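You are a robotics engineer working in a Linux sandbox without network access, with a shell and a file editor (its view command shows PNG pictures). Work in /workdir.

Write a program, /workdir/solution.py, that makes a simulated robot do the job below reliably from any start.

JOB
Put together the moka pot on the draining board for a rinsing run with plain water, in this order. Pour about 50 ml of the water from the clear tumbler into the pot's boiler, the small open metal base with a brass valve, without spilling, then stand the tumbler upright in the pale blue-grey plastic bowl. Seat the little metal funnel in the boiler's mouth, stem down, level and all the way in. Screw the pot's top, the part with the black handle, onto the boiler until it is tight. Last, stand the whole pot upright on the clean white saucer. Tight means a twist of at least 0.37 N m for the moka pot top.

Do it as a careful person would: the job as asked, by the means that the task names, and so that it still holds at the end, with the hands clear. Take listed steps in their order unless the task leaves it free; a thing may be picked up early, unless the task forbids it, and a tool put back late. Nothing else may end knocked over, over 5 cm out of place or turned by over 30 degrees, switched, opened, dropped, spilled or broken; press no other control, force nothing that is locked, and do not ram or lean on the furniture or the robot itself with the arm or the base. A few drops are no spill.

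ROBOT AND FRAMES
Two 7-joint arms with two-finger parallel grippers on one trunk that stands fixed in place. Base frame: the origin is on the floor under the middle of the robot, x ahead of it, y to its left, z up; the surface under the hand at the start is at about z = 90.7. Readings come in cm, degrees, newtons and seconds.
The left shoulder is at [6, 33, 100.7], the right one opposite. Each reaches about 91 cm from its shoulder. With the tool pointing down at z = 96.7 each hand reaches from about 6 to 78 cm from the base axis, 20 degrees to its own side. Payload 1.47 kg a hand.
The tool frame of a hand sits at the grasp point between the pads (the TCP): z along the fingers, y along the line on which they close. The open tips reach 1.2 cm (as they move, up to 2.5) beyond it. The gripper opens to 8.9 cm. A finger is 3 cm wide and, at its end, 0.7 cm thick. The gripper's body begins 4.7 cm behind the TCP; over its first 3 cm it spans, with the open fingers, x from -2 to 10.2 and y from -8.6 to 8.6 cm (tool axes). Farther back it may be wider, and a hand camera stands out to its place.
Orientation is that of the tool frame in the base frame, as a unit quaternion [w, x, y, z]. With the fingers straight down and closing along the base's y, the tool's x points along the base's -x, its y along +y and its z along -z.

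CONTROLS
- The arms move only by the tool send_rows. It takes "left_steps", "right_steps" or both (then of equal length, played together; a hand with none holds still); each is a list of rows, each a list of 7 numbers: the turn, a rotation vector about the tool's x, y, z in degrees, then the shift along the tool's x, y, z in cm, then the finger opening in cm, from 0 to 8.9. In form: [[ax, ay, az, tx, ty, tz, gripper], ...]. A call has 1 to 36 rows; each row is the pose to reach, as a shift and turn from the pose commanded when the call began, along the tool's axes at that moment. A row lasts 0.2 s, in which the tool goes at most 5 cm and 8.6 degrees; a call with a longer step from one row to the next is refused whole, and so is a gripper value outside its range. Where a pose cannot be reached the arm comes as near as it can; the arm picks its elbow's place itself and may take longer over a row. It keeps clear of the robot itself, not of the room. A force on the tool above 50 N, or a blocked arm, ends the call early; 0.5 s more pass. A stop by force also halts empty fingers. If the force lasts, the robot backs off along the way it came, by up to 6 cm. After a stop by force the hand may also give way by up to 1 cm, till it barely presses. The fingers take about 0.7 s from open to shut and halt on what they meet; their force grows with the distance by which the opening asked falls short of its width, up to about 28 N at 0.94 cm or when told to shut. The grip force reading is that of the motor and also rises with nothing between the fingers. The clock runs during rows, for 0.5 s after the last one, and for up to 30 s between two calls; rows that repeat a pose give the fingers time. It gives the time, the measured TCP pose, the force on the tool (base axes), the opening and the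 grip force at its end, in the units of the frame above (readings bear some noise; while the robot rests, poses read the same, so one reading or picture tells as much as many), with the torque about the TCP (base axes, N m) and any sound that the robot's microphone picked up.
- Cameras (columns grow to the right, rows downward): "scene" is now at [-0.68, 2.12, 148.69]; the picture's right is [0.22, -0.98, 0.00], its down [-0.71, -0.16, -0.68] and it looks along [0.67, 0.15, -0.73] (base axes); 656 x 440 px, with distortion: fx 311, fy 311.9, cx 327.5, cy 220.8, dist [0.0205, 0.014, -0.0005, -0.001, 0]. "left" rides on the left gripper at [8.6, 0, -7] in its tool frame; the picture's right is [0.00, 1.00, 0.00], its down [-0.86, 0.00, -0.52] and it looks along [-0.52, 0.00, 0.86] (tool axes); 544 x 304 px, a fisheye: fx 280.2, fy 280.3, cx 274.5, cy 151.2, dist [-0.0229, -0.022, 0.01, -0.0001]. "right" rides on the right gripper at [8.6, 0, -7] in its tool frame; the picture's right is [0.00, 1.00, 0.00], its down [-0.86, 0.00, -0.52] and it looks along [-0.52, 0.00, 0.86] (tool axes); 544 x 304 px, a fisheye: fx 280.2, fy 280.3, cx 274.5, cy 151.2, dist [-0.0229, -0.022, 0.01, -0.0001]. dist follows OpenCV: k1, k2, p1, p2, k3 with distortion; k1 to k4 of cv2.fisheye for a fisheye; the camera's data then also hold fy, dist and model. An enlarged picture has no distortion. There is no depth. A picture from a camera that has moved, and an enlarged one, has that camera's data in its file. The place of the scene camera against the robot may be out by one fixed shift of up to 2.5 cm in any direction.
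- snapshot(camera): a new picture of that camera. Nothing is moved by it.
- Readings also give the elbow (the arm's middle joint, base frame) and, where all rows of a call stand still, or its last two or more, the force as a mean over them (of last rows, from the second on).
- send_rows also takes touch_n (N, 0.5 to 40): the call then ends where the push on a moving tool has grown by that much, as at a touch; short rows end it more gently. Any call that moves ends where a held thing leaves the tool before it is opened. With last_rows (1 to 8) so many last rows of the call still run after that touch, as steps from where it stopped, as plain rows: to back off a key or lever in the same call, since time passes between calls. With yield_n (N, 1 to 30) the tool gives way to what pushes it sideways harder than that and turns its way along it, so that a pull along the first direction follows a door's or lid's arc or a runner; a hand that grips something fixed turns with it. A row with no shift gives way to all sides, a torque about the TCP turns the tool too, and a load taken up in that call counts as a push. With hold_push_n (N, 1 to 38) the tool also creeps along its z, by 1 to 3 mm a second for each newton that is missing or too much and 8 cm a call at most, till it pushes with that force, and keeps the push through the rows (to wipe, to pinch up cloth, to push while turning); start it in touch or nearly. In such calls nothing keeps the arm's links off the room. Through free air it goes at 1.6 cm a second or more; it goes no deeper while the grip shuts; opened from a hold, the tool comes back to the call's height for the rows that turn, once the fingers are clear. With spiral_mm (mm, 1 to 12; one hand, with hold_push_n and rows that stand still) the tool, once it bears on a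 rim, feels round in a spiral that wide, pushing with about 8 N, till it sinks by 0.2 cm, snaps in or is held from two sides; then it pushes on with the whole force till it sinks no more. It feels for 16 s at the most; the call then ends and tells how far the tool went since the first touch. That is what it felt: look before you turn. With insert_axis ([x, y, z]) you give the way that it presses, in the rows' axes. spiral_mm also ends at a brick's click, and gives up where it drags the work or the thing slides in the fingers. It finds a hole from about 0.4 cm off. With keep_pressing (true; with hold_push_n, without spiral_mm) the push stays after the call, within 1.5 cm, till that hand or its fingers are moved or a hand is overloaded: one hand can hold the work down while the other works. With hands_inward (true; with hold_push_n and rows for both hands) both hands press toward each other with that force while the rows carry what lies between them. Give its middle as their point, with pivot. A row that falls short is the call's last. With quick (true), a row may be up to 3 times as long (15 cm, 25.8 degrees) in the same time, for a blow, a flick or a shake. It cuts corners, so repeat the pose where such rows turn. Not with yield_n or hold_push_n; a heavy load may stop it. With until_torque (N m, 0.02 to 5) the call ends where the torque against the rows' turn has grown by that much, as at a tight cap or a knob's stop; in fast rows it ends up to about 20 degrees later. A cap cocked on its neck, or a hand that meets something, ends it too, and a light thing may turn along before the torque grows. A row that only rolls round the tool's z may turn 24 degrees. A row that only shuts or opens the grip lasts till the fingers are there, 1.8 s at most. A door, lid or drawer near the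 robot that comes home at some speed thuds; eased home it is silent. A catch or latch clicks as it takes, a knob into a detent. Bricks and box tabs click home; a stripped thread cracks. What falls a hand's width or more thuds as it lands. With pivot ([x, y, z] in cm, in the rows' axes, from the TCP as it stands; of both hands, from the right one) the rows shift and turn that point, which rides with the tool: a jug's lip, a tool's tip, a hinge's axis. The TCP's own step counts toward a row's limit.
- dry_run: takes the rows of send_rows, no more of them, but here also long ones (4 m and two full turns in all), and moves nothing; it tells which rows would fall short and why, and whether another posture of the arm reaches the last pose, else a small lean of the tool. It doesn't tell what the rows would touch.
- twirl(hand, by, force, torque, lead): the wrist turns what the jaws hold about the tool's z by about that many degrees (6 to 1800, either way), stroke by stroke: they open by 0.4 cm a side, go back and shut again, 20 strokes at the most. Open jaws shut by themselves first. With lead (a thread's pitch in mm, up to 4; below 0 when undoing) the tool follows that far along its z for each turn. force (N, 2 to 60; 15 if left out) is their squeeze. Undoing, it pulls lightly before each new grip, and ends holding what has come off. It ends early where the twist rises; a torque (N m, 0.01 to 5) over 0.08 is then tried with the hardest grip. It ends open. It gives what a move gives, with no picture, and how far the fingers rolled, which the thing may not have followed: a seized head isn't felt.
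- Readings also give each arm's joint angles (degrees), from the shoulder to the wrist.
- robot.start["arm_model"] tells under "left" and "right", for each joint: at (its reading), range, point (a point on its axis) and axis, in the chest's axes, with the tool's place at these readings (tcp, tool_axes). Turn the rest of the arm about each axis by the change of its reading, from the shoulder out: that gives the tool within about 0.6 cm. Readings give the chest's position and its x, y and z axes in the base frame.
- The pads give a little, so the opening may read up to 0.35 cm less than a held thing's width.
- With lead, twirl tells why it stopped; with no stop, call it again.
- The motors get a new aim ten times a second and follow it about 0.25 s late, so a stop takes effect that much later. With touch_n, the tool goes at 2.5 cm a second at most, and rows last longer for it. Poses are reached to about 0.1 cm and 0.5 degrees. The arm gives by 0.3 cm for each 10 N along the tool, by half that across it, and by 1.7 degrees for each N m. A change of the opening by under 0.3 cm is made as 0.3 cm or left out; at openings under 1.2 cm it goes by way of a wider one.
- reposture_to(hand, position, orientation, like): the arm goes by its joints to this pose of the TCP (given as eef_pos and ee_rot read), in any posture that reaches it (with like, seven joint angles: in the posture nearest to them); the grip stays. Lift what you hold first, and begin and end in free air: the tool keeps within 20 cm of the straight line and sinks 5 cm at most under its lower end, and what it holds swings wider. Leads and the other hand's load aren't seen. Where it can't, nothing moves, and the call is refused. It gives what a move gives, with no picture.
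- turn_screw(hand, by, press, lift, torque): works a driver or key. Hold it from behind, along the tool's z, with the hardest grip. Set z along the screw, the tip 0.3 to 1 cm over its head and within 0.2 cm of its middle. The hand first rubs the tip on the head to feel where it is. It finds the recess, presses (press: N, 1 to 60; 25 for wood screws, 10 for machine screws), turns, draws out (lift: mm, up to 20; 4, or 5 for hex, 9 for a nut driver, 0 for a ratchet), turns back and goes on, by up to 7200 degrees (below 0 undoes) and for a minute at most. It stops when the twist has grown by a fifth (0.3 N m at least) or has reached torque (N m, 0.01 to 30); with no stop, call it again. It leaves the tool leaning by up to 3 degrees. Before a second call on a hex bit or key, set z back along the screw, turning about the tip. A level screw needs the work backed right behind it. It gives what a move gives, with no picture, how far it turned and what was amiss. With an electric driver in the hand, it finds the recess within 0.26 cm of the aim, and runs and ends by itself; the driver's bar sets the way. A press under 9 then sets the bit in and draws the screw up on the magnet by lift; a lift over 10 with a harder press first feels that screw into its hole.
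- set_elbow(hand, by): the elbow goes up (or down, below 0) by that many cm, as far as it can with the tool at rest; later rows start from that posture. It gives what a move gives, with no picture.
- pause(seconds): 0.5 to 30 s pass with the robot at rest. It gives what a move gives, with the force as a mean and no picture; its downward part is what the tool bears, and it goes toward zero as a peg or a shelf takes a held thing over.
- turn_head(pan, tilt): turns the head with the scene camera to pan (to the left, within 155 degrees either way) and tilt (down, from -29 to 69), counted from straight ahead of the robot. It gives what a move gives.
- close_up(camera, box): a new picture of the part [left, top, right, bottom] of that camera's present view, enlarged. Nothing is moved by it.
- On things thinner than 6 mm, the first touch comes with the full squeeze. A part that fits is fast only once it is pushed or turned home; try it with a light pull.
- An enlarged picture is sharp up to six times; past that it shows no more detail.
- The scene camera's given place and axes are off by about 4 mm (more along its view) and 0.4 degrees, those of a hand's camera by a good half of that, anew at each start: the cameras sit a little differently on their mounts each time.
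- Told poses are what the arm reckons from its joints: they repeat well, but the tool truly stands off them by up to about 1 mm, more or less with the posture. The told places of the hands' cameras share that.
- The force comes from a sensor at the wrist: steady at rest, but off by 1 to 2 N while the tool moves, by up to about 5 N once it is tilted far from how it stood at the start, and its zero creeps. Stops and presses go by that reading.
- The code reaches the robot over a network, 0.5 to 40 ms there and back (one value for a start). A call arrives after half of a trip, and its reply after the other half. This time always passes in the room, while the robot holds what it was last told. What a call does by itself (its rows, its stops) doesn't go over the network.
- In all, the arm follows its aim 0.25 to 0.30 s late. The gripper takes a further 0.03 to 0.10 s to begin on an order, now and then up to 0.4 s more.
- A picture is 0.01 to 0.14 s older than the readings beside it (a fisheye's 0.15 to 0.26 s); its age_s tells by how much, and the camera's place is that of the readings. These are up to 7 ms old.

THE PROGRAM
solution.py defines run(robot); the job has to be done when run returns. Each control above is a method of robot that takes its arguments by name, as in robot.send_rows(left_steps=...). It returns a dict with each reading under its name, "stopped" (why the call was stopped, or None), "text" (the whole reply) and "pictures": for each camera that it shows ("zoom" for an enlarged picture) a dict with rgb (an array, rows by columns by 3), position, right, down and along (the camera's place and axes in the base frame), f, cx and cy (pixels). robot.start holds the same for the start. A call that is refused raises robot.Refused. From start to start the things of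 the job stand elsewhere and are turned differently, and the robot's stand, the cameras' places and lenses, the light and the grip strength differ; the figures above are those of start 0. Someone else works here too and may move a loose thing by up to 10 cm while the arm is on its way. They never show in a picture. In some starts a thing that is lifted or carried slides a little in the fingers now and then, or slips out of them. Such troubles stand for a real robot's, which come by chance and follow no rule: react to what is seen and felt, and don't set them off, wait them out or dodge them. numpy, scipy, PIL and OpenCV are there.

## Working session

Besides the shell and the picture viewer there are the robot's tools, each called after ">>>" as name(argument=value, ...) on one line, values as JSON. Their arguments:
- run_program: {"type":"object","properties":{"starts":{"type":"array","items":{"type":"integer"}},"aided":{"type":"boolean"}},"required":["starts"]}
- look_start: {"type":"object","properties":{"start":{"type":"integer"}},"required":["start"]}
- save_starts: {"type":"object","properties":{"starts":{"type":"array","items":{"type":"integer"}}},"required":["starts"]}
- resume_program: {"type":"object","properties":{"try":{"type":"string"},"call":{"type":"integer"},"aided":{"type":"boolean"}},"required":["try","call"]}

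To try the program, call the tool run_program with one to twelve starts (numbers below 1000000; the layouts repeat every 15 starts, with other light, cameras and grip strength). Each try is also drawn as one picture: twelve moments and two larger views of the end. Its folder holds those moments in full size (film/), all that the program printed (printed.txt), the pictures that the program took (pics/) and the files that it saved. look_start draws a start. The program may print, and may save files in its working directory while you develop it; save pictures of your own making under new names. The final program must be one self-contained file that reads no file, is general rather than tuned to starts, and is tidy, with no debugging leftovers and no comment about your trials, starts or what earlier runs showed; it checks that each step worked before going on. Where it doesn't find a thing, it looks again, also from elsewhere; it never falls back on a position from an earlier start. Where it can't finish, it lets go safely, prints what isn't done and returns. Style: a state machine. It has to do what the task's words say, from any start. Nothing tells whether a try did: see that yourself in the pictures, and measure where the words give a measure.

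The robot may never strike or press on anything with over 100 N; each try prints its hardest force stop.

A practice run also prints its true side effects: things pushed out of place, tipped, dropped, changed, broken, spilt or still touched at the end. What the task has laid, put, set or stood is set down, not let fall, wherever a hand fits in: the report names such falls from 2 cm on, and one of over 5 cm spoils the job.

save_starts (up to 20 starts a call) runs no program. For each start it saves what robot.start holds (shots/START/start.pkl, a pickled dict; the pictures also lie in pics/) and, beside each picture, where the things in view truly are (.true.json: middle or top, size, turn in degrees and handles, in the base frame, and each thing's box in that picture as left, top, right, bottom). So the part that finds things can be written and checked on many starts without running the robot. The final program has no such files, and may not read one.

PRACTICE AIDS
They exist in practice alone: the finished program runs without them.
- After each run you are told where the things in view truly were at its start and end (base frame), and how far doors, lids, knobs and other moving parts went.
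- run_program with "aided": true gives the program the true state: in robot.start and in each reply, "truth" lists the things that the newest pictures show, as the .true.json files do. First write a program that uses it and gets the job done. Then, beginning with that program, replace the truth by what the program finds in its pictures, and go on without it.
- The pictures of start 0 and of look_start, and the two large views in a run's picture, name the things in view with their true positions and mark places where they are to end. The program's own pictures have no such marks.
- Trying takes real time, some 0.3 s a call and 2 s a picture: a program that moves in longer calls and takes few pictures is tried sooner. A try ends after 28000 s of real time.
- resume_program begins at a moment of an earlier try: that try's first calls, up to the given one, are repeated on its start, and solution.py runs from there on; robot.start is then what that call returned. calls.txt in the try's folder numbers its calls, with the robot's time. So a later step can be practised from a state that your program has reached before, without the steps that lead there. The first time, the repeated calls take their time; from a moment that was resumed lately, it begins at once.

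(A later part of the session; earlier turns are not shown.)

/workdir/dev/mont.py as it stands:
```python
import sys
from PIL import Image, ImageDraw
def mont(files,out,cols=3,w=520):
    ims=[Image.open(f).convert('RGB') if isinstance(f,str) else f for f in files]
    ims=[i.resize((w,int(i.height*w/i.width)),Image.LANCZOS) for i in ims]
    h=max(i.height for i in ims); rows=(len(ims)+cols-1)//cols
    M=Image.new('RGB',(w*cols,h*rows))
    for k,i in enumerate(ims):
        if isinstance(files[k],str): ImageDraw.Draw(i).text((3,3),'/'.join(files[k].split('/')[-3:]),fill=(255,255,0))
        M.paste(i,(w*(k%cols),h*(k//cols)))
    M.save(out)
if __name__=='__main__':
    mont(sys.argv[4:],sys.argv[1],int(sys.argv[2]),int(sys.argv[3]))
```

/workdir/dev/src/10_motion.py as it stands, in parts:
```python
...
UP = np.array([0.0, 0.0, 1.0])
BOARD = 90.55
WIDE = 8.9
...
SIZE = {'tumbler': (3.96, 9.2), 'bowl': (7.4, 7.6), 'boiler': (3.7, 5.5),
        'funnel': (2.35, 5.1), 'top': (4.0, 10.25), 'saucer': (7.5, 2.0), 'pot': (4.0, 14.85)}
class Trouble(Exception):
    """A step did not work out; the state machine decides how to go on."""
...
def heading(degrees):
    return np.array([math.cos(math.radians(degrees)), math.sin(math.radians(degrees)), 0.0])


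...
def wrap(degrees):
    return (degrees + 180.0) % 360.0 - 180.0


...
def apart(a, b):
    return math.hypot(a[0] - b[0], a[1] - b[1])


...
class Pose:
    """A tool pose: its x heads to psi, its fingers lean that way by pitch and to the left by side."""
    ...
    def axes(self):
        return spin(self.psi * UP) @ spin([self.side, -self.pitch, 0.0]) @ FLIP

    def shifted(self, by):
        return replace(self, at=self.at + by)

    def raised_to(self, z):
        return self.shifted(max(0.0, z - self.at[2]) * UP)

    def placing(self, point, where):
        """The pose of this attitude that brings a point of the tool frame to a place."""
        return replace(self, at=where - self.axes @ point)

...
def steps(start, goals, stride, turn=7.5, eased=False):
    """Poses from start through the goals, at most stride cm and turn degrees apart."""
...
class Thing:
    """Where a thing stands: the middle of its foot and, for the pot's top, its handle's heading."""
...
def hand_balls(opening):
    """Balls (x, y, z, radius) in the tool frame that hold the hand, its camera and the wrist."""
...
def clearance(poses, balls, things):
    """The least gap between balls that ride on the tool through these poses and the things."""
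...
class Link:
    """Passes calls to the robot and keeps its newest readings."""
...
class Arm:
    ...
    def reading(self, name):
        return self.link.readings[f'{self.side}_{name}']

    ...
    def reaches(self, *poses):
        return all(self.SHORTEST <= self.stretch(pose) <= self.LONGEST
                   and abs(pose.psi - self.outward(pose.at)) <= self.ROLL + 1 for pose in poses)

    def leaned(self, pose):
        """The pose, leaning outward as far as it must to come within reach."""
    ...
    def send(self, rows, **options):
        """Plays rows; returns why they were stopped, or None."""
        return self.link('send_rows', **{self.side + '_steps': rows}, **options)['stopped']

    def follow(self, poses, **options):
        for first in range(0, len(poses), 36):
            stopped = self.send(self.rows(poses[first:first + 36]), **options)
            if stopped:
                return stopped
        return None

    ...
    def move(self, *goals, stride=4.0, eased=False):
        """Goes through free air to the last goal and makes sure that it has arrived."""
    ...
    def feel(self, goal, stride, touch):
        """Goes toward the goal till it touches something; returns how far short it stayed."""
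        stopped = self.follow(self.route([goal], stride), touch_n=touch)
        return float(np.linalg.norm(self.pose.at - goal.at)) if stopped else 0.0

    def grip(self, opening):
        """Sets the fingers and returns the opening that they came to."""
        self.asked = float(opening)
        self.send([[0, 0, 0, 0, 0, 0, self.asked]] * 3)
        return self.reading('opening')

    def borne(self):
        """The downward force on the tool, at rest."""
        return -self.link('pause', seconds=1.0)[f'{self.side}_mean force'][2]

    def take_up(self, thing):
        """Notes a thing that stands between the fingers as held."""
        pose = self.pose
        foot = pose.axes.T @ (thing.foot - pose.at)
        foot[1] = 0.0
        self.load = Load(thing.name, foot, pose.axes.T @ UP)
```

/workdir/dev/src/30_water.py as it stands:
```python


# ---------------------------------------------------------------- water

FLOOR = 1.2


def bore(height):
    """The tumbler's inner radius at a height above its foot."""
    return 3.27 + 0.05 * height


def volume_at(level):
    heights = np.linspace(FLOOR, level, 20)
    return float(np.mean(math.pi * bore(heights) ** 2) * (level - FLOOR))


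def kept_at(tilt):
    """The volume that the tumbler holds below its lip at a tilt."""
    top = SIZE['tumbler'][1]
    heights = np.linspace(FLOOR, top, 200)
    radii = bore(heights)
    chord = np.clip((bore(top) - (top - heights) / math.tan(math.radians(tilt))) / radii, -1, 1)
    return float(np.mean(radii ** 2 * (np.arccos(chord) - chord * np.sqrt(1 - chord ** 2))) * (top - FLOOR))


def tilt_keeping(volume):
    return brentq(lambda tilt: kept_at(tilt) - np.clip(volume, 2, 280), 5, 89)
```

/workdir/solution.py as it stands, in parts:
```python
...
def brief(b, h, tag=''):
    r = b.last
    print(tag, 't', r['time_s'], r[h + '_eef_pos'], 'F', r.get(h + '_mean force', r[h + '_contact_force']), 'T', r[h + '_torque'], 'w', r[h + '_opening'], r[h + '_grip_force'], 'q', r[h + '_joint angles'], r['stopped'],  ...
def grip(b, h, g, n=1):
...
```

```bash
cd /workdir/dev/src; cat > 40_job.py <<'EOF'


# ---------------------------------------------------------------- the job

@dataclass(frozen=True)
class Hold:
    """How a thing is taken: TCP height over its foot, and the openings before, asked and expected."""
    height: float
    before: float
    asked: float
    width: float


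FROM_ABOVE = {'boiler': Hold(6.9, 7.2, 4.3, 4.95), 'funnel': Hold(6.9, 7.0, 4.2, 4.7),
              'top': Hold(6.0, WIDE, 0.0, 6.95), 'pot': Hold(10.55, WIDE, 0.0, 6.95),
              'tumbler': Hold(7.8, WIDE, 0.0, 7.85)}
FROM_SIDE = Hold(3.6, WIDE, 0.0, 7.45)
SIDE_PITCH, SIDE_SHORT = 60.0, 1.5
WANTED_ML = 50.0
TIGHT = 0.56
BACK = 71.0


class Job:
    def __init__(self, robot):
        self.link = Link(robot)
        self.left, self.right = Arm(self.link, 'left'), Arm(self.link, 'right')
        self.eyes = Eyes(self.link)
        self.things = {}
        self.poured = 0.0

    # ---- planning

    def other(self, arm):
        return self.left if arm is self.right else self.right

    def besides(self, *names):
        return [thing for thing in self.things.values() if thing.name not in names]

    def merit(self, arm, poses, balls, *ignored):
        """How good poses are: None if out of reach or too tight, else the more room the better."""
        if not arm.reaches(*poses):
            return None
        room = clearance(poses, balls, self.besides(*ignored))
        if room < 0.4:
            return None
        balls = np.array(balls)
        depth = max((pose.at[0] + balls[:, :3] @ pose.axes[0] + balls[:, 3]).max() for pose in poses)
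        return min(room, 3.0) - 0.4 * max(0.0, depth - BACK)

    @staticmethod
    def best(options):
        """The option with the highest merit out of (merit, option) pairs, or None."""
        options = [pair for pair in options if pair[0] is not None]
        return max(options, key=lambda pair: pair[0])[1] if options else None

    def grasp_from_above(self, arm, thing, pitch=0.0):
        hold = FROM_ABOVE[thing.name]
        at = thing.foot + hold.height * UP
        outward = arm.outward(at)
        if thing.handle is None:
            headings = np.arange(-150, 151, 15) + outward
        else:
            headings = [outward + wrap(thing.handle + turn - outward) for turn in (180, 0)]
        options = []
        for psi in headings:
            grasp = Pose(at, psi, pitch)
            merit = self.merit(arm, [grasp], hand_balls(hold.before), thing.name)
            if merit is not None:
                spout_ahead = thing.handle is not None and abs(wrap(psi - thing.handle)) > 90
                options.append((merit + spout_ahead - abs(psi - outward) / 200, grasp))
        return self.best(options)

    def grasp_from_side(self, thing):
        options = []
        for psi in range(-130, 91, 5):
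            grasp = Pose(thing.foot + FROM_SIDE.height * UP - SIDE_SHORT * heading(psi), psi, SIDE_PITCH)
            way = steps(self.before_side(grasp), [grasp], 2.0)
            merit = self.merit(self.left, way + [self.before_side(grasp)], hand_balls(WIDE), 'tumbler')
            if merit is not None:
                options.append((merit - abs(psi + 60) / 60, grasp))
        return self.best(options)

    @staticmethod
    def before_side(grasp):
        return grasp.shifted(-8.0 * heading(grasp.psi) + 4.0 * UP)

    def placement(self, arm, foot, *ignored, headings=None):
        """The best pose in which the arm stands its load upright at foot, or None."""
        load, outward = arm.load, arm.outward(foot)
        pitch = math.degrees(math.atan2(load.axis[0], -load.axis[2]))
        options = []
        for psi in headings or np.arange(-150, 151, 15) + outward:
            pose = Pose(foot, psi, pitch).placing(load.foot, foot)
            merit = self.merit(arm, [pose], arm.balls(WIDE), load.name, *ignored)
            if merit is not None:
                options.append((merit - abs(psi - arm.pose.psi) / 200, pose))
        return self.best(options)

    @staticmethod
    def pouring(load, boiler, psi, tilt):
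        """The pose that tilts the held tumbler with its lip just over the middle of the boiler's mouth."""
        radius, height = SIZE['tumbler']
        lip = load.foot + height * load.axis + radius * np.cross(load.axis, [0.0, 1.0, 0.0])
        upright = math.degrees(math.atan2(load.axis[0], -load.axis[2]))
        over = 0.5 + 2.5 / math.tan(math.radians(max(tilt, 15) + 3))
        where = boiler.foot + (SIZE['boiler'][1] + over) * UP + 0.2 * heading(psi)
        return Pose(where, psi, upright - tilt).placing(lip, where)

    def pouring_heading(self, load, boiler, first, last):
        balls = hand_balls(FROM_SIDE.width) + load.balls()
        options = []
        for psi in range(-130, 61, 10):
            poses = [self.pouring(load, boiler, psi, tilt) for tilt in np.linspace(first, last, 4)]
            poses.append(self.pouring(load, boiler, psi, 0).raised_to(poses[0].at[2] + 8))
            merit = self.merit(self.left, poses, balls, 'tumbler', 'boiler')
            if merit is not None:
                options.append((merit - abs(psi + 60) / 60, psi))
        return self.best(options)

    def workable(self, boiler):
        """Whether the boiler stands where both hands can work on it, with room for the top's handle."""
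        above = boiler.foot + 15.0 * UP
        crowd = self.besides('boiler', 'tumbler', 'funnel', 'top')
        return (all(arm.reaches(Pose(above, arm.outward(above))) for arm in (self.left, self.right))
                and clearance([Pose(boiler.foot, 0.0)], [(0, 0, -5.5, 0)], crowd) > 7.5 - 4.5 * all(
                    thing.name == 'saucer' or apart(thing.foot, boiler.foot) > 15 for thing in crowd))

    def free_spot(self, name, fits):
        """The roomiest place between the things at which fits(thing) holds."""
        thing = self.things[name]
        feet = np.array([other.foot[:2] for other in self.things.values()], np.float32)
        hull = cv2.convexHull(feet)
        spots = []
        for x in np.arange(feet[:, 0].min(), feet[:, 0].max(), 1.5):
            for y in np.arange(feet[:, 1].min(), feet[:, 1].max(), 1.5):
                if cv2.pointPolygonTest(hull, (float(x), float(y)), True) > -1.5:
                    foot = np.array([x, y, thing.foot[2]])
                    room = clearance([Pose(foot, 0.0)], [(0, 0, 0, SIZE[name][0])], self.besides(name))
                    if room > 2.0:
                        spots.append((min(room, 6.0) - apart(foot, thing.foot) / 12, foot))
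        for _, foot in sorted(spots, key=lambda spot: -spot[0]):
            if fits(replace(thing, foot=foot)):
                return foot
        raise Trouble(f'there is no free place for the {name}')

    # ---- moving about

    def travel(self, arm, goal, *ignored):
        """Goes to the goal, as high as the things in between ask for."""
        start, balls = arm.pose, arm.balls()
        things = self.besides(*ignored, arm.load.name if arm.load else None)
        for z in np.arange(min(start.at[2], goal.at[2]), 135.0):
            ends = start.raised_to(z), goal.raised_to(z)
            way = [arm.leaned(pose) for pose in [ends[0]] + steps(ends[0], ends[1:], 2.0)]
            if clearance(way, balls, things) >= (1.2 if arm.load else 2.0):
                break
        gentle = arm.load is not None
        arm.move(*ends, goal, stride=2.5 if gentle else 4.5, eased=gentle)

    def park(self, arm):
        self.travel(arm, Pose(np.array([30.0, arm.sign * 46.0, 122.0]), -arm.sign * 10.0))

    def claim(self, arm):
        """Sends the other hand out of the way."""
        other = self.other(arm)
        if other.sign * other.pose.at[1] < 40:
            self.park(other)

    @staticmethod
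    def viewpoint(thing, psi, aside=0.0):
        """A pose over a thing from which the hand's camera sees it past the fingers."""
        radius, height = SIZE[thing.name]
        return Pose(thing.foot + (height + 4.0 + 1.5 * radius) * UP - 2.5 * heading(psi)
                    + aside * heading(psi + 90), psi)

    # ---- finding things

    def survey(self, arms):
        for arm in arms:
            self.travel(arm, Pose(np.array([37.0, arm.sign * 16.0, 128.0]), 0.0, 38.0))
        return self.eyes.survey(arms)

    def find(self, arm, name):
        """Looks for a thing from where the arm is; returns how far it lay from where it was thought to be."""
        known = self.things[name]
        seen = self.eyes.locate(arm, known, self.besides(name))
        if seen is None:
            raise Trouble(f'the {name} is not where it was')
        self.things[name] = seen
        return apart(seen.foot, known.foot)

    def watch(self, arm, name):
        """Puts a free hand where its camera sees a thing while the other hand works on it."""
        foot = self.things[name].foot
        psi = arm.sign * 100.0
        self.travel(arm, Pose(foot + 27.0 * heading(psi) + 25.0 * UP, psi, -12.0))

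    # ---- handling things

    def close_on(self, arm, thing, hold):
        """Shuts the fingers on a thing and lifts it just off its place."""
        empty = arm.borne()
        width = arm.grip(hold.asked)
        if abs(width - hold.width) > 0.35:
            arm.grip(hold.before)
            raise Trouble(f'the fingers met {width:.1f} cm, not the {thing.name}')
        arm.take_up(thing)
        arm.move(arm.pose.shifted(1.5 * UP), stride=0.6, eased=True)
        return arm.borne() - empty

    def take(self, arm, name, pitch=0.0):
        """Picks a thing up from above; returns its weight."""
        self.claim(arm)
        hold = FROM_ABOVE[name]
        arm.grip(hold.before)
        for _ in range(4):
            grasp = self.grasp_from_above(arm, self.things[name], pitch)
            if grasp is None:
                raise Trouble(f'the {arm.side} hand cannot get at the {name}')
            self.travel(arm, self.viewpoint(self.things[name], grasp.psi))
            if self.find(arm, name) < 1.5:
                break
        else:
            raise Trouble(f'the {name} is seen at ever new places')
        thing = self.things[name]
        psi = grasp.psi if thing.handle is None else grasp.psi + wrap(2 * (thing.handle - grasp.psi)) / 2
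        grasp = Pose(thing.foot + hold.height * UP, psi, pitch)
        arm.move(grasp.shifted(4.5 * UP), stride=2.5)
        self.find(arm, name)
        if arm.feel(grasp, 0.5, 4.0) > 0.3:
            raise Trouble(f'the hand touched something on its way down to the {name}')
        arm.move(grasp)
        weight = self.close_on(arm, thing, hold)
        self.eyes.in_hand(arm)
        return weight

    def lower(self, arm, pose, touch=2.0):
        """Lowers the load till it rests; returns how far over the pose that is."""
        arm.move(pose.shifted(1.0 * UP), stride=1.5, eased=True)
        if not arm.feel(pose.shifted(-1.0 * UP), 0.12, touch):
            raise Trouble(f'the {arm.load.name} met nothing to stand on')
        return arm.pose.at[2] - pose.at[2]

    def let_go(self, arm, opening):
        """Opens the fingers and notes where the load now stands."""
        pose, load = arm.pose, arm.load
        self.things[load.name] = replace(self.things[load.name], foot=pose.at + pose.axes @ load.foot)
        arm.grip(opening)
        arm.load = None

    def put(self, arm, pose, *ignored):
        """Stands the load down in this pose and lifts the hand off it."""
        name = arm.load.name
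        self.travel(arm, pose.shifted(2.0 * UP))
        self.eyes.in_hand(arm)
        self.lower(arm, pose)
        self.let_go(arm, FROM_ABOVE[name].before)
        arm.move(arm.pose.shifted(6.0 * UP), stride=2.0)

    def shift(self, name, fits):
        """Stands a thing at a free place that suits better, with a hand that reaches both."""
        for arm in (self.left, self.right):
            if arm.load is None and self.grasp_from_above(arm, self.things[name]):
                foot = self.free_spot(name, lambda moved: fits(moved) and self.grasp_from_above(arm, moved))
                self.take(arm, name)
                self.put(arm, self.placement(arm, foot))
                return
        raise Trouble(f'no free hand reaches the {name}')

    # ---- states: each does one step and names the next

    def look_round(self):
        self.things.update(self.survey([self.left, self.right]))
        missing = [name for name in SIZE if name != 'pot' and name not in self.things]
        if missing:
            raise Trouble(f'not found: {", ".join(missing)}')
        return 'calibrate'

    def calibrate(self):
        for arm in (self.right, self.left):
            self.claim(arm)
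            near = min(('boiler', 'funnel'), key=lambda name: apart(self.things[name].foot, arm.shoulder))
            outward = arm.outward(self.things[near].foot)
            for turn in (-90, 90):
                self.travel(arm, self.viewpoint(self.things[near], outward + turn))
                self.find(arm, near)
        return 'clear_way'

    def clear_way(self):
        if not self.workable(self.things['boiler']):
            self.shift('boiler', self.workable)
        if self.grasp_from_side(self.things['tumbler']) is None:
            self.shift('tumbler', self.grasp_from_side)
        return 'take_tumbler'

    def take_tumbler(self):
        arm = self.left
        self.claim(arm)
        arm.grip(WIDE)
        for _ in range(4):
            grasp = self.grasp_from_side(self.things['tumbler'])
            if grasp is None:
                return 'clear_way'
            self.travel(arm, self.before_side(grasp).shifted(6.0 * UP))
            if self.find(arm, 'tumbler') < 1.5:
                break
        thing = self.things['tumbler']
        grasp = replace(grasp, at=thing.foot + FROM_SIDE.height * UP - SIDE_SHORT * heading(grasp.psi))
        arm.move(self.before_side(grasp), stride=2.5)
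        self.find(arm, 'tumbler')
        self.volume = self.eyes.water(arm, thing)
        if arm.feel(grasp, 0.5, 4.0) > 0.3:
            raise Trouble('the hand touched something on its way to the tumbler')
        arm.move(grasp)
        self.rest = grasp
        weight = self.close_on(arm, thing, FROM_SIDE)
        print('tumbler weight', round(weight, 3))
        self.eyes.in_hand(arm)
        self.volume = self.volume or (weight - 2.5) * 102
        return 'pour'

    def pour(self):
        arm = self.left
        first = tilt_keeping(self.volume) - 12
        last = tilt_keeping(self.volume - (WANTED_ML - self.poured)) + 4
        self.watch(self.right, 'boiler')
        self.find(self.right, 'boiler')
        for _ in range(4):
            boiler = self.things['boiler']
            psi = self.pouring_heading(arm.load, boiler, first, last)
            if psi is None:
                raise Trouble('there is no room to pour')
            ready = self.pouring(arm.load, boiler, psi, first).shifted(5.0 * UP)
            upright = self.pouring(arm.load, boiler, psi, 0).raised_to(ready.at[2] + 2)
            self.travel(arm, upright)
            before = arm.borne()
            arm.move(ready, stride=1.5, eased=True)
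            self.eyes.in_hand(arm)
            if self.find(self.right, 'boiler') < 0.5:
                break
            arm.move(upright, stride=1.5, eased=True)
        boiler = self.things['boiler']
        arm.move(self.pouring(arm.load, boiler, psi, first), stride=1.0, eased=True)
        tilts = [*np.linspace(first, last, 16)[1:], *[last] * 5, *np.linspace(last, first, 7)[1:]]
        stopped = arm.follow([self.pouring(arm.load, boiler, psi, tilt) for tilt in tilts])
        arm.move(ready, upright, stride=1.5, eased=True)
        self.poured += (before - arm.borne()) * 102
        print('pour', psi, round(self.volume, 1), round(first, 1), round(last, 1), 'poured', round(self.poured, 1), stopped)
        self.eyes.in_hand(arm)
        self.find(self.right, 'boiler')
        return 'rest_tumbler'

    def rest_tumbler(self):
        arm = self.left
        self.travel(arm, self.rest.shifted(2.0 * UP))
        self.eyes.in_hand(arm)
        self.lower(arm, self.rest)
        self.let_go(arm, WIDE)
        arm.move(self.before_side(arm.pose), stride=1.5)
        self.find(arm, 'tumbler')
        self.eyes.water(arm, self.things['tumbler'])
        arm.move(arm.pose.shifted(8.0 * UP))
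        return 'stow_tumbler'

    def stow_tumbler(self):
        arm = self.left
        self.claim(arm)
        bowl = self.things['bowl']
        self.travel(arm, self.viewpoint(bowl, arm.outward(bowl.foot)))
        self.find(arm, 'bowl')
        print('weight', self.take(arm, 'tumbler', pitch=15.0))
        pose = self.placement(arm, self.things['bowl'].foot + 0.3 * UP, 'bowl')
        if pose is None:
            raise Trouble('the bowl is out of reach')
        self.travel(arm, pose.shifted(9.5 * UP))
        self.find(arm, 'bowl')
        pose = pose.placing(arm.load.foot, self.things['bowl'].foot + 0.3 * UP)
        self.eyes.in_hand(arm)
        print('bowl', self.lower(arm, pose))
        self.let_go(arm, WIDE)
        arm.move(arm.pose.shifted(9.0 * UP), stride=2.0)
        self.find(arm, 'tumbler')
        return 'seat_funnel'

    def seat_funnel(self):
        funnel = self.things['funnel']
        arms = [arm for arm in (self.right, self.left) if self.grasp_from_above(arm, funnel)]
        if not arms:
            raise Trouble('no hand can get at the funnel')
        arm = arms[0]
        print('weight', self.take(arm, 'funnel'))
        for _ in range(4):
            pose = self.placement(arm, self.things['boiler'].foot + 0.6 * UP, 'boiler')
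            if pose is None:
                raise Trouble('the boiler is out of reach')
            self.travel(arm, pose.shifted(7.5 * UP - 2.5 * heading(pose.psi)))
            if self.find(arm, 'boiler') < 1.5:
                break
        self.eyes.in_hand(arm)
        pose = pose.placing(arm.load.foot, self.things['boiler'].foot + 0.6 * UP)
        arm.move(pose.shifted(6.0 * UP), pose.shifted(3.0 * UP), stride=1.5)
        short = arm.feel(pose, 0.12, 3.0)
        print('funnel short', short)
        self.let_go(arm, 6.0)
        del self.things['funnel']
        self.travel(arm, self.viewpoint(self.things['boiler'], pose.psi))
        self.find(arm, 'boiler')
        return 'set_top'

    def set_top(self):
        arm = self.right
        print('weight', self.take(arm, 'top'))
        for _ in range(4):
            foot = self.things['boiler'].foot + 4.9 * UP
            psi = arm.outward(foot) + arm.ROLL
            pose = Pose(foot, psi).placing(arm.load.foot, foot)
            self.travel(arm, pose.shifted(4.0 * UP - 7.5 * heading(psi)))
            if self.find(arm, 'boiler') < 1.5:
                break
        self.eyes.in_hand(arm)
        pose = pose.placing(arm.load.foot, self.things['boiler'].foot + 4.9 * UP)
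        arm.move(pose.shifted(2.5 * UP), stride=2.0, eased=True)
        arm.move(pose.shifted(1.5 * UP))
        print('top short', arm.feel(pose.shifted(-1.0 * UP), 0.12, 3.0) - 1.0)
        return 'run_thread'

    def regrip(self, arm, axis):
        """Lets go of the top and takes it again half a turn back."""
        arm.grip(WIDE)
        psi = arm.pose.psi
        arm.move(Pose(axis + 4.0 * UP, psi), stride=2.0)
        arm.move(Pose(axis + 4.0 * UP, psi + 180))
        if arm.feel(Pose(axis, psi + 180), 0.5, 4.0) > 0.3:
            raise Trouble('the hand touched something on its way down to the top')
        return arm.grip(0.0)

    def run_thread(self):
        arm = self.right
        axis = arm.pose.at
        axis[2] = self.things['boiler'].foot[2] + FROM_ABOVE['pot'].height
        for stroke in (320, 180, 180):
            rows = [[0, 0, float(roll), 0, 0, 0, arm.asked] for roll in np.linspace(0, stroke, stroke // 9 + 1)[1:]]
            stopped = arm.send(rows, hold_push_n=12.0, until_torque=0.3)
            print('stroke', stopped, arm.pose.at - axis, arm.reading('torque'), arm.reading('contact_force'))
            self.eyes.in_hand(arm)
            print('regrip', self.regrip(arm, axis))
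        return 'tighten'

    def tighten(self):
        arm, helper = self.right, self.left
        arm.grip(WIDE)
        pot = Thing('pot', arm.pose.at - FROM_ABOVE['pot'].height * UP, 0.0)
        del self.things['top'], self.things['boiler']
        self.things['pot'] = pot
        print('pot weight', self.close_on(arm, pot, FROM_ABOVE['pot']))
        foot = np.array([46.0, -3.0, BOARD + 18.0])
        self.travel(arm, Pose(foot, arm.outward(foot) + 100).placing(arm.load.foot, foot))
        self.eyes.in_hand(arm)
        psi = -55.0
        hold = Pose(foot + 1.3 * UP - 0.8 * heading(psi), psi, 90.0)
        helper.grip(WIDE)
        self.travel(helper, hold.shifted(-11.0 * heading(psi)), 'pot')
        self.eyes.in_hand(helper)
        if helper.feel(hold, 0.5, 4.0) > 0.3:
            raise Trouble('the left hand touched something on its way to the boiler')
        print('boiler width', helper.grip(0.0))
        self.link('pause', seconds=0.5)
        slack = arm.reading('torque')[2]
        twist = 0.0
        while twist < TIGHT - 0.05 and arm.pose.psi > arm.outward(foot) - arm.ROLL + 5:
            count = int(min(36, (arm.pose.psi - arm.outward(foot) + arm.ROLL) // 1.5))
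            rows = [[0, 0, 1.5 * k, 0, 0, 0, arm.asked] for k in range(1, count + 1)]
            arm.send(rows, until_torque=max(0.03, TIGHT - 0.05 - twist))
            self.link('pause', seconds=0.5)
            twist = arm.reading('torque')[2] - slack
            print('twist', round(twist, 2), round(arm.pose.psi - arm.outward(foot) - 100), helper.reading('torque'))
        helper.grip(WIDE)
        helper.move(hold.shifted(-11.0 * heading(psi)), stride=2.5)
        self.eyes.in_hand(helper)
        self.park(helper)
        return 'serve'

    def serve(self):
        arm = self.right
        for _ in range(4):
            pose = self.placement(arm, self.things['saucer'].foot + 0.9 * UP, 'saucer')
            if pose is None:
                raise Trouble('the saucer is out of reach')
            self.travel(arm, pose.shifted(5.0 * UP - 12.0 * heading(pose.psi + 90)))
            if self.find(arm, 'saucer') < 1.5:
                break
        pose = pose.placing(arm.load.foot, self.things['saucer'].foot + 0.9 * UP)
        self.travel(arm, pose.shifted(3.0 * UP))
        self.eyes.in_hand(arm)
        print('saucer', self.lower(arm, pose))
        self.let_go(arm, WIDE)
        self.travel(arm, self.viewpoint(self.things['pot'], pose.psi))
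        self.eyes.in_hand(arm)
        self.park(arm)
        return None

    def run(self):
        state = 'look_round'
        while state:
            print('==', state, self.link.readings['time_s'])
            try:
                state = getattr(self, state)()
            except Trouble as trouble:
                print('TROUBLE', trouble)
                return


def run(robot):
    Job(robot).run()
EOF
cat > 90_aided.py <<'EOF'


import json
TRUE = {'tumbler': 'tumbler', 'bowl': 'small plastic bowl', 'boiler': 'moka pot boiler', 'funnel': 'moka pot funnel',
        'top': 'moka pot top', 'saucer': 'saucer'}
def true_thing(truth, name):
    T = {t['name']: t for t in truth}
    if TRUE[name] not in T: return None
    t = T[TRUE[name]]; c = np.array(t['centre'], float)
    c[2] = (c[2] + sum(t['foot_top_z']) / 2) / 2 - {'top': 3.47}.get(name, SIZE[name][1] / 2)
    if name == 'top':
        c -= 1.3 * heading(t['yaw'])
        if 'moka pot lid' in T: c[:2] = (c[:2] + T['moka pot lid']['centre'][:2]) / 2
        return Thing(name, c, t['yaw'])
    return Thing(name, c)
class Eyes:
    def __init__(s, link): s.link = link; s.log = []
    def rec(s, tag, arm, rep, **kw):
        s.log.append(dict(tag=tag, side=arm.side, at=arm.reading('eef_pos'), rot=arm.reading('ee_rot'), opening=arm.reading('opening'), load=arm.load and arm.load.name,
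                          time=s.link.readings['time_s'], truth=rep.get('truth'), **kw))
        json.dump(s.log, open('log.json', 'w'))
    def snap(s, arm, tag):
        rep = s.link('snapshot', camera=arm.side); s.rec(tag, arm, rep); return rep
    def px(s, p, P):
        q = np.array([p['right'], p['down'], p['along']]) @ (P - np.array(p['position'])); r = math.hypot(q[0], q[1]); th = math.atan2(r, q[2])
        th *= 1 + p['dist'][0] * th ** 2 + p['dist'][1] * th ** 4
        return q[0] / r * th * p['f'] + p['cx'], q[1] / r * th * p['f'] + p['cy'], p['f'] / np.linalg.norm(q)
    def zoom(s, arm, rep, P, r, tag):
        u, v, k = s.px(rep['pictures'][arm.side], P); half = min(150, max(46, r * k))
        u = min(max(u, half), 543 - half); v = min(max(v, half), 303 - half)
        s.rec(tag, arm, s.link('close_up', camera=arm.side, box=[u - half, v - half, u + half, v + half]))
    def survey(s, arms):
        out = {}
        for arm in arms:
            rep = s.snap(arm, 'survey')
            for box in ([62, 0, 282, 220], [262, 0, 482, 220]):
                s.rec('survey zoom', arm, s.link('close_up', camera=arm.side, box=box))
            for n in TRUE:
                t = true_thing(rep['truth'], n)
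                if t: out[n] = t
        return out
    def locate(s, arm, known, others):
        rep = s.snap(arm, 'locate ' + known.name)
        t = true_thing(rep['truth'], known.name)
        if t is None:
            print('   not listed:', known.name); return known
        if apart(t.foot, known.foot) > .4: print('   MOVED', known.name, known.foot.round(1), t.foot.round(1), 'hand', arm.side, arm.reading('eef_pos'), 't', s.link.readings['time_s'])
        r, h = SIZE[t.name]
        s.zoom(arm, rep, t.foot + h * .6 * UP, math.hypot(r, h * .4) + 1.2 + 1.8 * (t.name == 'top'), 'zoom ' + known.name)
        return t
    def water(s, arm, thing): return None
    def in_hand(s, arm):
        rep = s.snap(arm, 'hand')
        if not arm.load: return
        n = {'pot': 'top'}.get(arm.load.name, arm.load.name); t = true_thing(rep['truth'], n)
        if t is None: print('   held not listed', n); return
        tt = [x for x in rep['truth'] if x['name'] == TRUE[n]][0]
        pose = arm.pose; h = {'top': 3.47}.get(n, SIZE[n][1] / 2)
        c = pose.axes.T @ (t.foot + h * UP - pose.at); e = arm.load.foot + arm.load.axis * (h + 4.55 * (arm.load.name == 'pot'))
        print('   in hand', n, (c - e).round(2), 'tilt', tt['tilt'], 'expected', round(math.degrees(math.acos(min(1, (pose.axes @ arm.load.axis)[2])))), 'w', arm.reading('opening'))
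EOF
cd /workdir; cat dev/src/10_motion.py dev/src/30_water.py dev/src/40_job.py dev/src/90_aided.py > solution.py; python3 -c "import solution"
```

```text
(no output)
```

>>> run_program(starts=[0], aided=true)

```text
start 0: the program ran to its end; ended at 12 s after 8 calls; force stops 0; side effects: none; picture: runs/014_start0/film.png
truly, at the start (base frame, cm): tumbler middle [54.1, 30.7, 95.0], turned -146.0 degrees; moka pot boiler middle [42.8, 10.3, 93.3], turned 144.0 degrees; moka pot funnel middle [65.7, -11.3, 93.2], turned -2.0 degrees; moka boiler top [42.8, 10.2, 90.9], turned 144.0 degrees; saucer middle [45.9, -13.5, 91.7], turned -151.0 degrees; moka pot lid middle [61.0, 3.1, 98.3], turned to -0.0 degrees (shut 0.0, open 110.0); moka pot top middle [61.0, 1.8, 94.0], turned -90.0 degrees
truly, at the end (base frame, cm): tumbler middle [54.1, 30.7, 95.0], turned -146.0 degrees; moka pot boiler middle [42.8, 10.3, 93.3], turned 144.0 degrees; suds bowl top [70.3, 24.6, 90.8], turned 112.0 degrees; moka pot funnel middle [65.7, -11.3, 93.2], turned -2.0 degrees; moka boiler top [42.8, 10.2, 90.9], turned 144.0 degrees; saucer middle [45.9, -13.5, 91.7], turned -151.0 degrees; moka pot lid middle [61.0, 3.1, 98.3], turned to -0.0 degrees (shut 0.0, open 110.0); moka pot top middle [61.0, 1.8, 94.0], turned -90.0 degrees
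truly, parts that move: moka pot lid turns from 0 (shut) to 110 (open) degrees: -0 at the start, -0 to -0 on the way, -0 at the end
== look_round 0.0
TROUBLE not found: bowl
```

```bash
cd /workdir/runs/014_start0; ls . pics; python3 -c "
import json
for r in json.load(open('log.json')): print(r['tag'],r['side'],[t['name'] for t in r['truth'] or []])"; cd pics; python3 ../../../dev/mont.py /tmp/m.png 3 544 $(ls *.png | tail -6)
```

```text
.:
calls.txt
film
film.png
log.json
pics
printed.txt
solution.py

pics:
000_left.json
000_left.png
000_right.json
000_right.png
000_scene.json
000_scene.png
005_left.json
005_left.png
006_zoom.json
006_zoom.png
007_zoom.json
007_zoom.png
008_right.json
008_right.png
009_zoom.json
009_zoom.png
010_zoom.json
010_zoom.png
survey left ['tumbler', 'moka pot boiler', 'suds bowl', 'moka pot funnel', 'moka boiler', 'saucer', 'moka pot lid', 'moka pot top']
survey zoom left ['tumbler', 'moka pot boiler', 'suds bowl', 'moka pot funnel', 'moka boiler', 'saucer', 'moka pot lid', 'moka pot top']
survey zoom left ['tumbler', 'moka pot boiler', 'suds bowl', 'moka pot funnel', 'moka boiler', 'saucer', 'moka pot lid', 'moka pot top']
survey right ['tumbler', 'moka pot boiler', 'suds bowl', 'moka pot funnel', 'moka boiler', 'saucer', 'moka pot lid', 'moka pot top']
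survey zoom right ['tumbler', 'moka pot boiler', 'suds bowl', 'moka pot funnel', 'moka boiler', 'saucer', 'moka pot lid', 'moka pot top']
survey zoom right ['tumbler', 'moka pot boiler', 'suds bowl', 'moka pot funnel', 'moka boiler', 'saucer', 'moka pot lid', 'moka pot top']
```

View /tmp/m.png

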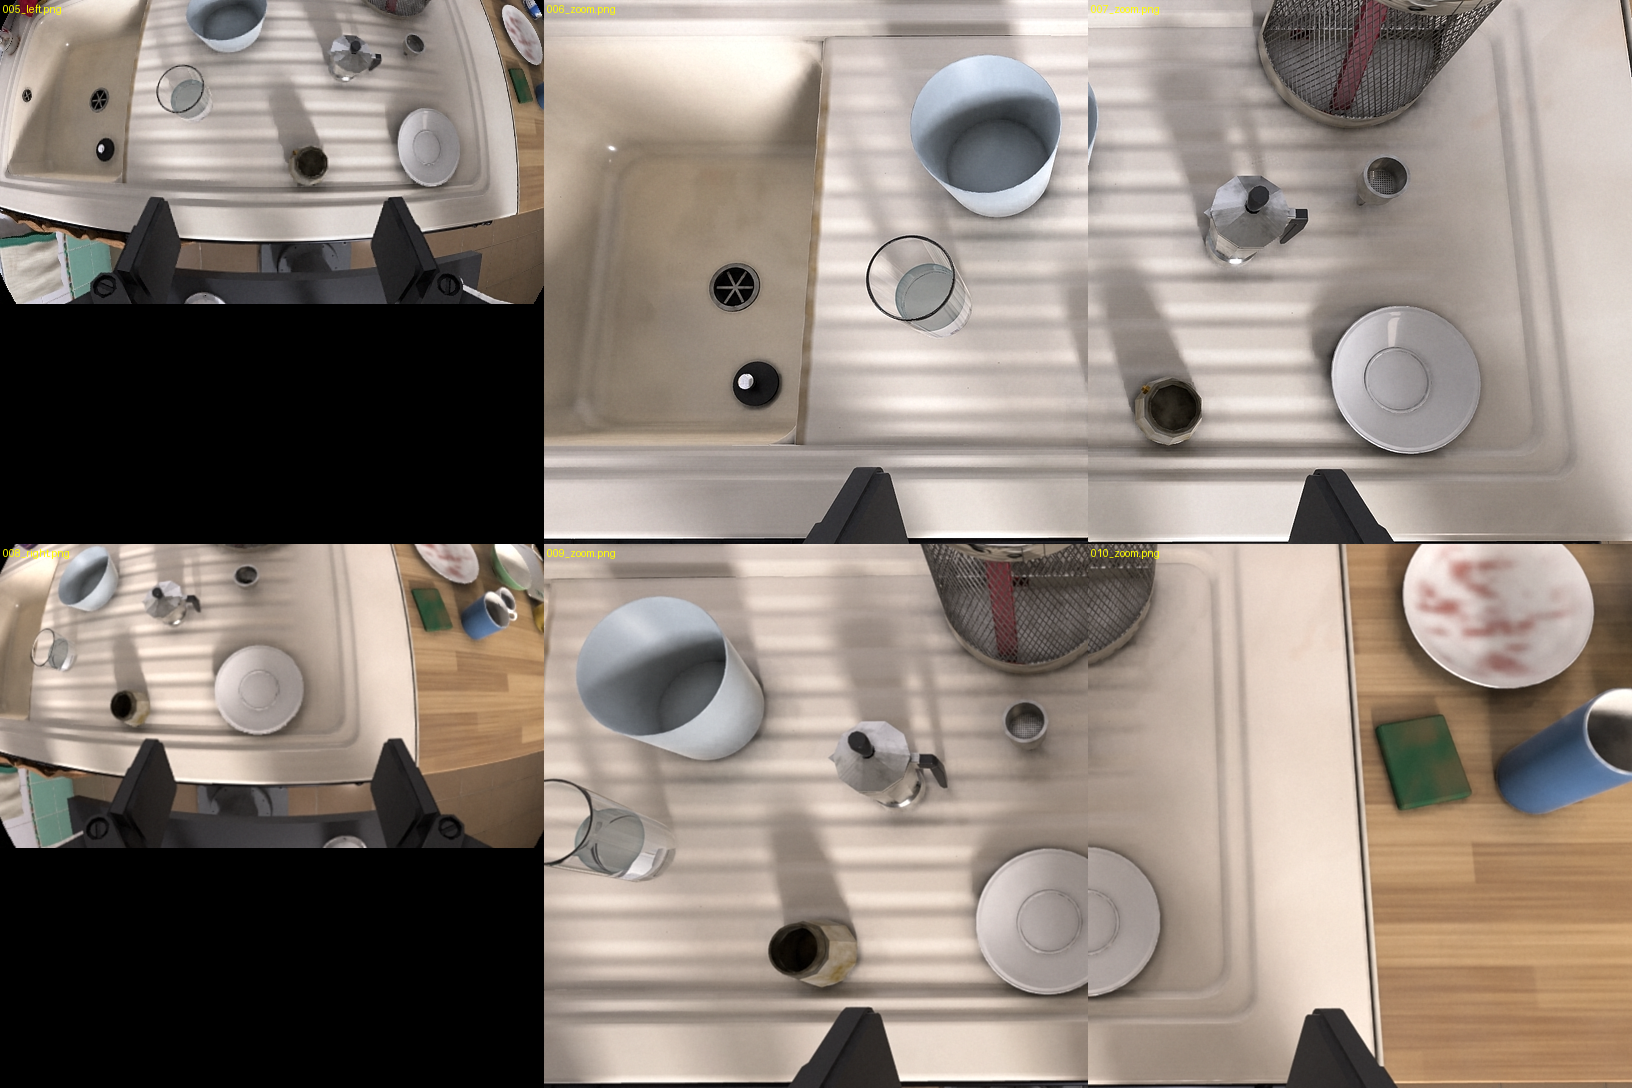

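```bash
cd /workdir; python3 - <<'EOF'
import re
p='dev/src/90_aided.py'; s=open(p).read()
s=s.replace("    if TRUE[name] not in T: return None\n","    if name == 'bowl' and 'suds bowl' in T: return Thing(name, np.array(T['suds bowl']['top']) - .3 * UP)\n    if TRUE[name] not in T: return None\n")
open(p,'w').write(s)
p='dev/src/40_job.py'; s=open(p).read()
s=s.replace("np.array([37.0, arm.sign * 16.0, 128.0]), 0.0, 38.0","np.array([38.0, arm.sign * 16.0, 128.0]), 0.0, 42.0")
open(p,'w').write(s)
EOF
cat > dev/mk.sh <<'EOF'
#!/bin/bash
cd /workdir; cat dev/src/10_motion.py dev/src/30_water.py dev/src/40_job.py dev/src/90_aided.py > solution.py; python3 -c "import solution"
EOF
chmod +x dev/mk.sh; dev/mk.sh
```

```text
(no output)
```

>>> run_program(starts=[0], aided=true)

```text
start 0: the program ran to its end; ended at 239 s after 187 calls; force stops 0; side effects: moka lid is still touched; picture: runs/015_start0/film.png
truly, at the start (base frame, cm): tumbler middle [54.1, 30.7, 95.0], turned -146.0 degrees; moka pot boiler middle [42.8, 10.3, 93.3], turned 144.0 degrees; moka pot funnel middle [65.7, -11.3, 93.2], turned -2.0 degrees; moka boiler top [42.8, 10.2, 90.9], turned 144.0 degrees; saucer middle [45.9, -13.5, 91.7], turned -151.0 degrees; moka pot lid middle [61.0, 3.1, 98.3], turned to -0.0 degrees (shut 0.0, open 110.0); moka pot top middle [61.0, 1.8, 94.0], turned -90.0 degrees
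truly, at the end (base frame, cm): tumbler middle [70.2, 24.7, 95.4], turned 165.0 degrees; moka pot boiler middle [42.9, 10.4, 93.3], turned 139.0 degrees; suds bowl top [70.3, 24.6, 90.8], turned 112.0 degrees; moka pot funnel middle [42.9, 10.8, 94.8], turned -3.0 degrees; moka boiler top [42.8, 10.4, 90.9], turned 139.0 degrees; saucer middle [45.9, -13.5, 91.7], turned -151.0 degrees; moka pot top middle [43.2, 11.6, 100.2], turned 72.0 degrees; moka pot lid middle [42.9, 10.4, 104.4], turned to -0.0 degrees (shut 0.0, open 110.0); dishwasher start key middle [30.4, 13.7, 73.5], slid to -0.0 (shut 0.0, open 0.2); small plastic bowl middle [70.3, 24.6, 94.2], turned 112.0 degrees; dishwasher power key middle [30.4, 25.8, 72.9], slid to -0.0 (shut 0.0, open 0.2); thirteenth curtain ring middle [28.2, 38.8, 83.7], slid to -0.0 (shut 0.0, open 55.2); eleventh curtain ring middle [28.2, 48.5, 83.7], slid to -0.0 (shut 0.0, open 47.1); twelfth curtain ring middle [28.2, 43.9, 83.7], slid to 0.0 (shut 0.0, open 50.9); tenth curtain ring middle [28.2, 56.7, 83.8], slid to -0.0 (shut 0.0, open 39.7); dishwasher programme dial middle [29.7, -13.7, 72.9], turned to 0.0 degrees (shut 0.0, open 180.0)
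truly, parts that move: moka pot lid turns from 0 (shut) to 110 (open) degrees: -0 at the start, -0 to -0 on the way, -0 at the end; twelfth curtain ring slides from 0 (shut) to 509 (open) mm: 0 at the start, 0 to 0 on the way, 0 at the end; eleventh curtain ring slides from 0 (shut) to 471 (open) mm: -0 at the start, -0 to -0 on the way, -0 at the end; thirteenth curtain ring slides from 0 (shut) to 552 (open) mm: -0 at the start, -0 to -0 on the way, -0 at the end; tenth curtain ring slides from 0 (shut) to 397 (open) mm: -0 at the start, -0 to -0 on the way, -0 at the end; ninth curtain ring slides from 0 (shut) to 348 (open) mm: 0 at the start, 0 to 0 on the way, 0 at the end; eighth curtain ring slides from 0 (shut) to 295 (open) mm: -0 at the start, -0 to -0 on the way, -0 at the end; dishwasher start key slides from 0 (shut) to 2 (open) mm: -0 at the start, -0 to -0 on the way, -0 at the end
== look_round 0.0
== calibrate 12.7
== clear_way 42.6
== take_tumbler 42.6
tumbler weight 3.79
   in hand tumbler [-0.02  0.07 -0.02] tilt 0 expected 0 w 7.44
== pour 63.4
   in hand tumbler [ 0.02  0.02 -0.05] tilt 39 expected 39 w 7.44
pour -70 131.6 38.7 64.3 poured 9.2 None
   in hand tumbler [-0.05  0.02 -0.08] tilt 1 expected 1 w 7.44
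== rest_tumbler 93.7
   in hand tumbler [ 0.01  0.02 -0.02] tilt 0 expected 0 w 7.44
== stow_tumbler 109.5
   in hand tumbler [-0.02  0.06  0.  ] tilt 0 expected 0 w 7.92
weight 3.9699999999999998
   in hand tumbler [-0.07  0.05 -0.04] tilt 0 expected 0 w 7.92
bowl 0.14494330343401884
== seat_funnel 145.8
   in hand funnel [0.03 0.03 0.01] tilt 0 expected 0 w 4.52
weight 0.3
   in hand funnel [ 0.02  0.04 -0.  ] tilt 0 expected 0 w 4.52
funnel short 1.7360070987045013
== set_top 184.1
   in hand top [-0.06  0.02 -0.05] tilt 0 expected 0 w 6.96
weight 1.25
   in hand top [ 0.01 -0.02 -0.06] tilt 0 expected 0 w 6.96
top short 1.2457597086552603
== run_thread 217.4
stroke None [-0.07  0.13  1.6 ] [0.07, 0.17, 0.1] [-2.7, -1.8, 11.0]
   in hand top [ 0.04 -0.01 -0.07] tilt 1 expected 1 w 6.96
TROUBLE the hand touched something on its way down to the top
```

```bash
cd /workdir; cat > dev/logs.py <<'EOF'
import json,glob,os,re
def entries(run):
    """log entries of a run, each with its picture's path"""
    L=json.load(open(run+'/log.json'))
    pics=sorted([f for f in glob.glob(run+'/pics/*.png') if not os.path.basename(f).startswith('000_')],key=lambda f:int(os.path.basename(f).split('_')[0]))
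    pics=pics[-len(L):]
    for e,f in zip(L,pics): e['pic']=f
    return L
if __name__=='__main__':
    import sys
    for e in entries(sys.argv[1]):
        print(os.path.basename(e['pic']),e['tag'],e['side'],e['load'],e['at'],e['time'],[(t['name'][9:12],t['centre'],t['tilt']) for t in e['truth'] if t['name'] in('moka pot funnel','moka pot boiler')] if len(sys.argv)>2 else '')
EOF
python3 dev/logs.py runs/015_start0 1 | tail -22; tail -32 runs/015_start0/calls.txt | tr '\n' ';'
```

```text
128_left.png hand left tumbler [70.27, 24.66, 108.13] 137.4 [('boi', [42.8, 10.3, 93.3], 0), ('fun', [65.7, -11.3, 93.2], 0)]
135_left.png locate tumbler left None [70.24, 24.62, 107.67] 145.8 [('boi', [42.8, 10.3, 93.3], 0), ('fun', [65.7, -11.3, 93.2], 0)]
136_zoom.png zoom tumbler left None [70.24, 24.62, 107.67] 145.8 [('boi', [42.8, 10.3, 93.3], 0), ('fun', [65.7, -11.3, 93.2], 0)]
142_right.png locate funnel right None [64.67, -13.57, 103.32] 154.8 [('boi', [42.8, 10.3, 93.3], 0), ('fun', [65.7, -11.3, 93.2], 0)]
143_zoom.png zoom funnel right None [64.67, -13.57, 103.32] 154.8 [('boi', [42.8, 10.3, 93.3], 0), ('fun', [65.7, -11.3, 93.2], 0)]
147_right.png locate funnel right None [65.68, -11.23, 102.16] 157.3 [('boi', [42.8, 10.3, 93.3], 0), ('fun', [65.7, -11.3, 93.2], 0)]
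148_zoom.png zoom funnel right None [65.68, -11.23, 102.16] 157.3 [('boi', [42.8, 10.3, 93.3], 0), ('fun', [65.7, -11.3, 93.2], 0)]
158_right.png hand right funnel [65.71, -11.24, 99.04] 167.9 [('boi', [42.8, 10.3, 93.3], 0), ('fun', [65.7, -11.3, 94.7], 0)]
163_right.png locate boiler right funnel [41.81, 8.16, 105.48] 175.2 [('boi', [42.8, 10.3, 93.3], 0), ('fun', [41.8, 8.1, 101.2], 0)]
164_zoom.png zoom boiler right funnel [41.81, 8.16, 105.48] 175.2 [('boi', [42.8, 10.3, 93.3], 0), ('fun', [41.8, 8.1, 101.2], 0)]
165_right.png hand right funnel [41.81, 8.16, 105.48] 175.2 [('boi', [42.8, 10.3, 93.3], 0), ('fun', [41.8, 8.1, 101.2], 0)]
173_right.png locate boiler right None [41.79, 8.04, 105.6] 184.1 [('boi', [42.8, 10.3, 93.3], 0), ('fun', [42.8, 10.6, 94.9], 16)]
174_zoom.png zoom boiler right None [41.79, 8.04, 105.6] 184.1 [('boi', [42.8, 10.3, 93.3], 0), ('fun', [42.8, 10.6, 94.9], 16)]
179_right.png locate top right None [61.0, 0.6, 110.71] 189.2 [('boi', [42.8, 10.3, 93.3], 0), ('fun', [42.8, 10.6, 94.9], 16)]
180_zoom.png zoom top right None [61.0, 0.6, 110.71] 189.2 [('boi', [42.8, 10.3, 93.3], 0), ('fun', [42.8, 10.6, 94.9], 16)]
184_right.png locate top right None [61.01, 2.99, 101.07] 192.1 [('boi', [42.8, 10.3, 93.3], 0), ('fun', [42.8, 10.6, 94.9], 16)]
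185_zoom.png zoom top right None [61.01, 2.99, 101.07] 192.1 [('boi', [42.8, 10.3, 93.3], 0), ('fun', [42.8, 10.6, 94.9], 16)]
193_right.png hand right top [60.98, 3.07, 98.12] 201.3 [('boi', [42.8, 10.3, 93.3], 0), ('fun', [42.8, 10.6, 94.9], 16)]
197_right.png locate boiler right top [49.23, 14.24, 105.54] 210.8 [('boi', [42.8, 10.3, 93.3], 0), ('fun', [42.8, 10.6, 94.9], 16)]
198_zoom.png zoom boiler right top [49.23, 14.24, 105.54] 210.8 [('boi', [42.8, 10.3, 93.3], 0), ('fun', [42.8, 10.6, 94.9], 16)]
199_right.png hand right top [49.23, 14.24, 105.54] 210.8 [('boi', [42.8, 10.3, 93.3], 0), ('fun', [42.8, 10.6, 94.9], 16)]
208_right.png hand right top [42.81, 10.43, 102.7] 225.4 [('boi', [42.9, 10.4, 93.3], 0), ('fun', [42.9, 10.8, 94.8], 19)]
156 191.3 s send_rows;157 192.1 s send_rows;158 192.1 s snapshot;159 192.1 s close_up;160 194.7 s send_rows;161 195.4 s send_rows;162 196.9 s pause;163 198.5 s send_rows;164 199.8 s send_rows;165 201.3 s pause;166 201.3 s snapshot;167 209.2 s send_rows;168 210.8 s send_rows;169 210.8 s snapshot;170 210.8 s close_up;171 210.8 s snapshot;172 212.8 s send_rows;173 213.6 s send_rows;174 214.3 s send_rows;175 215.2 s send_rows;176 215.9 s send_rows;177 217.4 s send_rows;178 225.4 s send_rows;179 225.4 s snapshot;180 227.2 s send_rows;181 228.1 s send_rows;182 228.8 s send_rows;183 229.6 s send_rows;184 235.1 s send_rows;185 235.8 s send_rows;186 236.6 s send_rows;187 238.8 s send_rows;
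```

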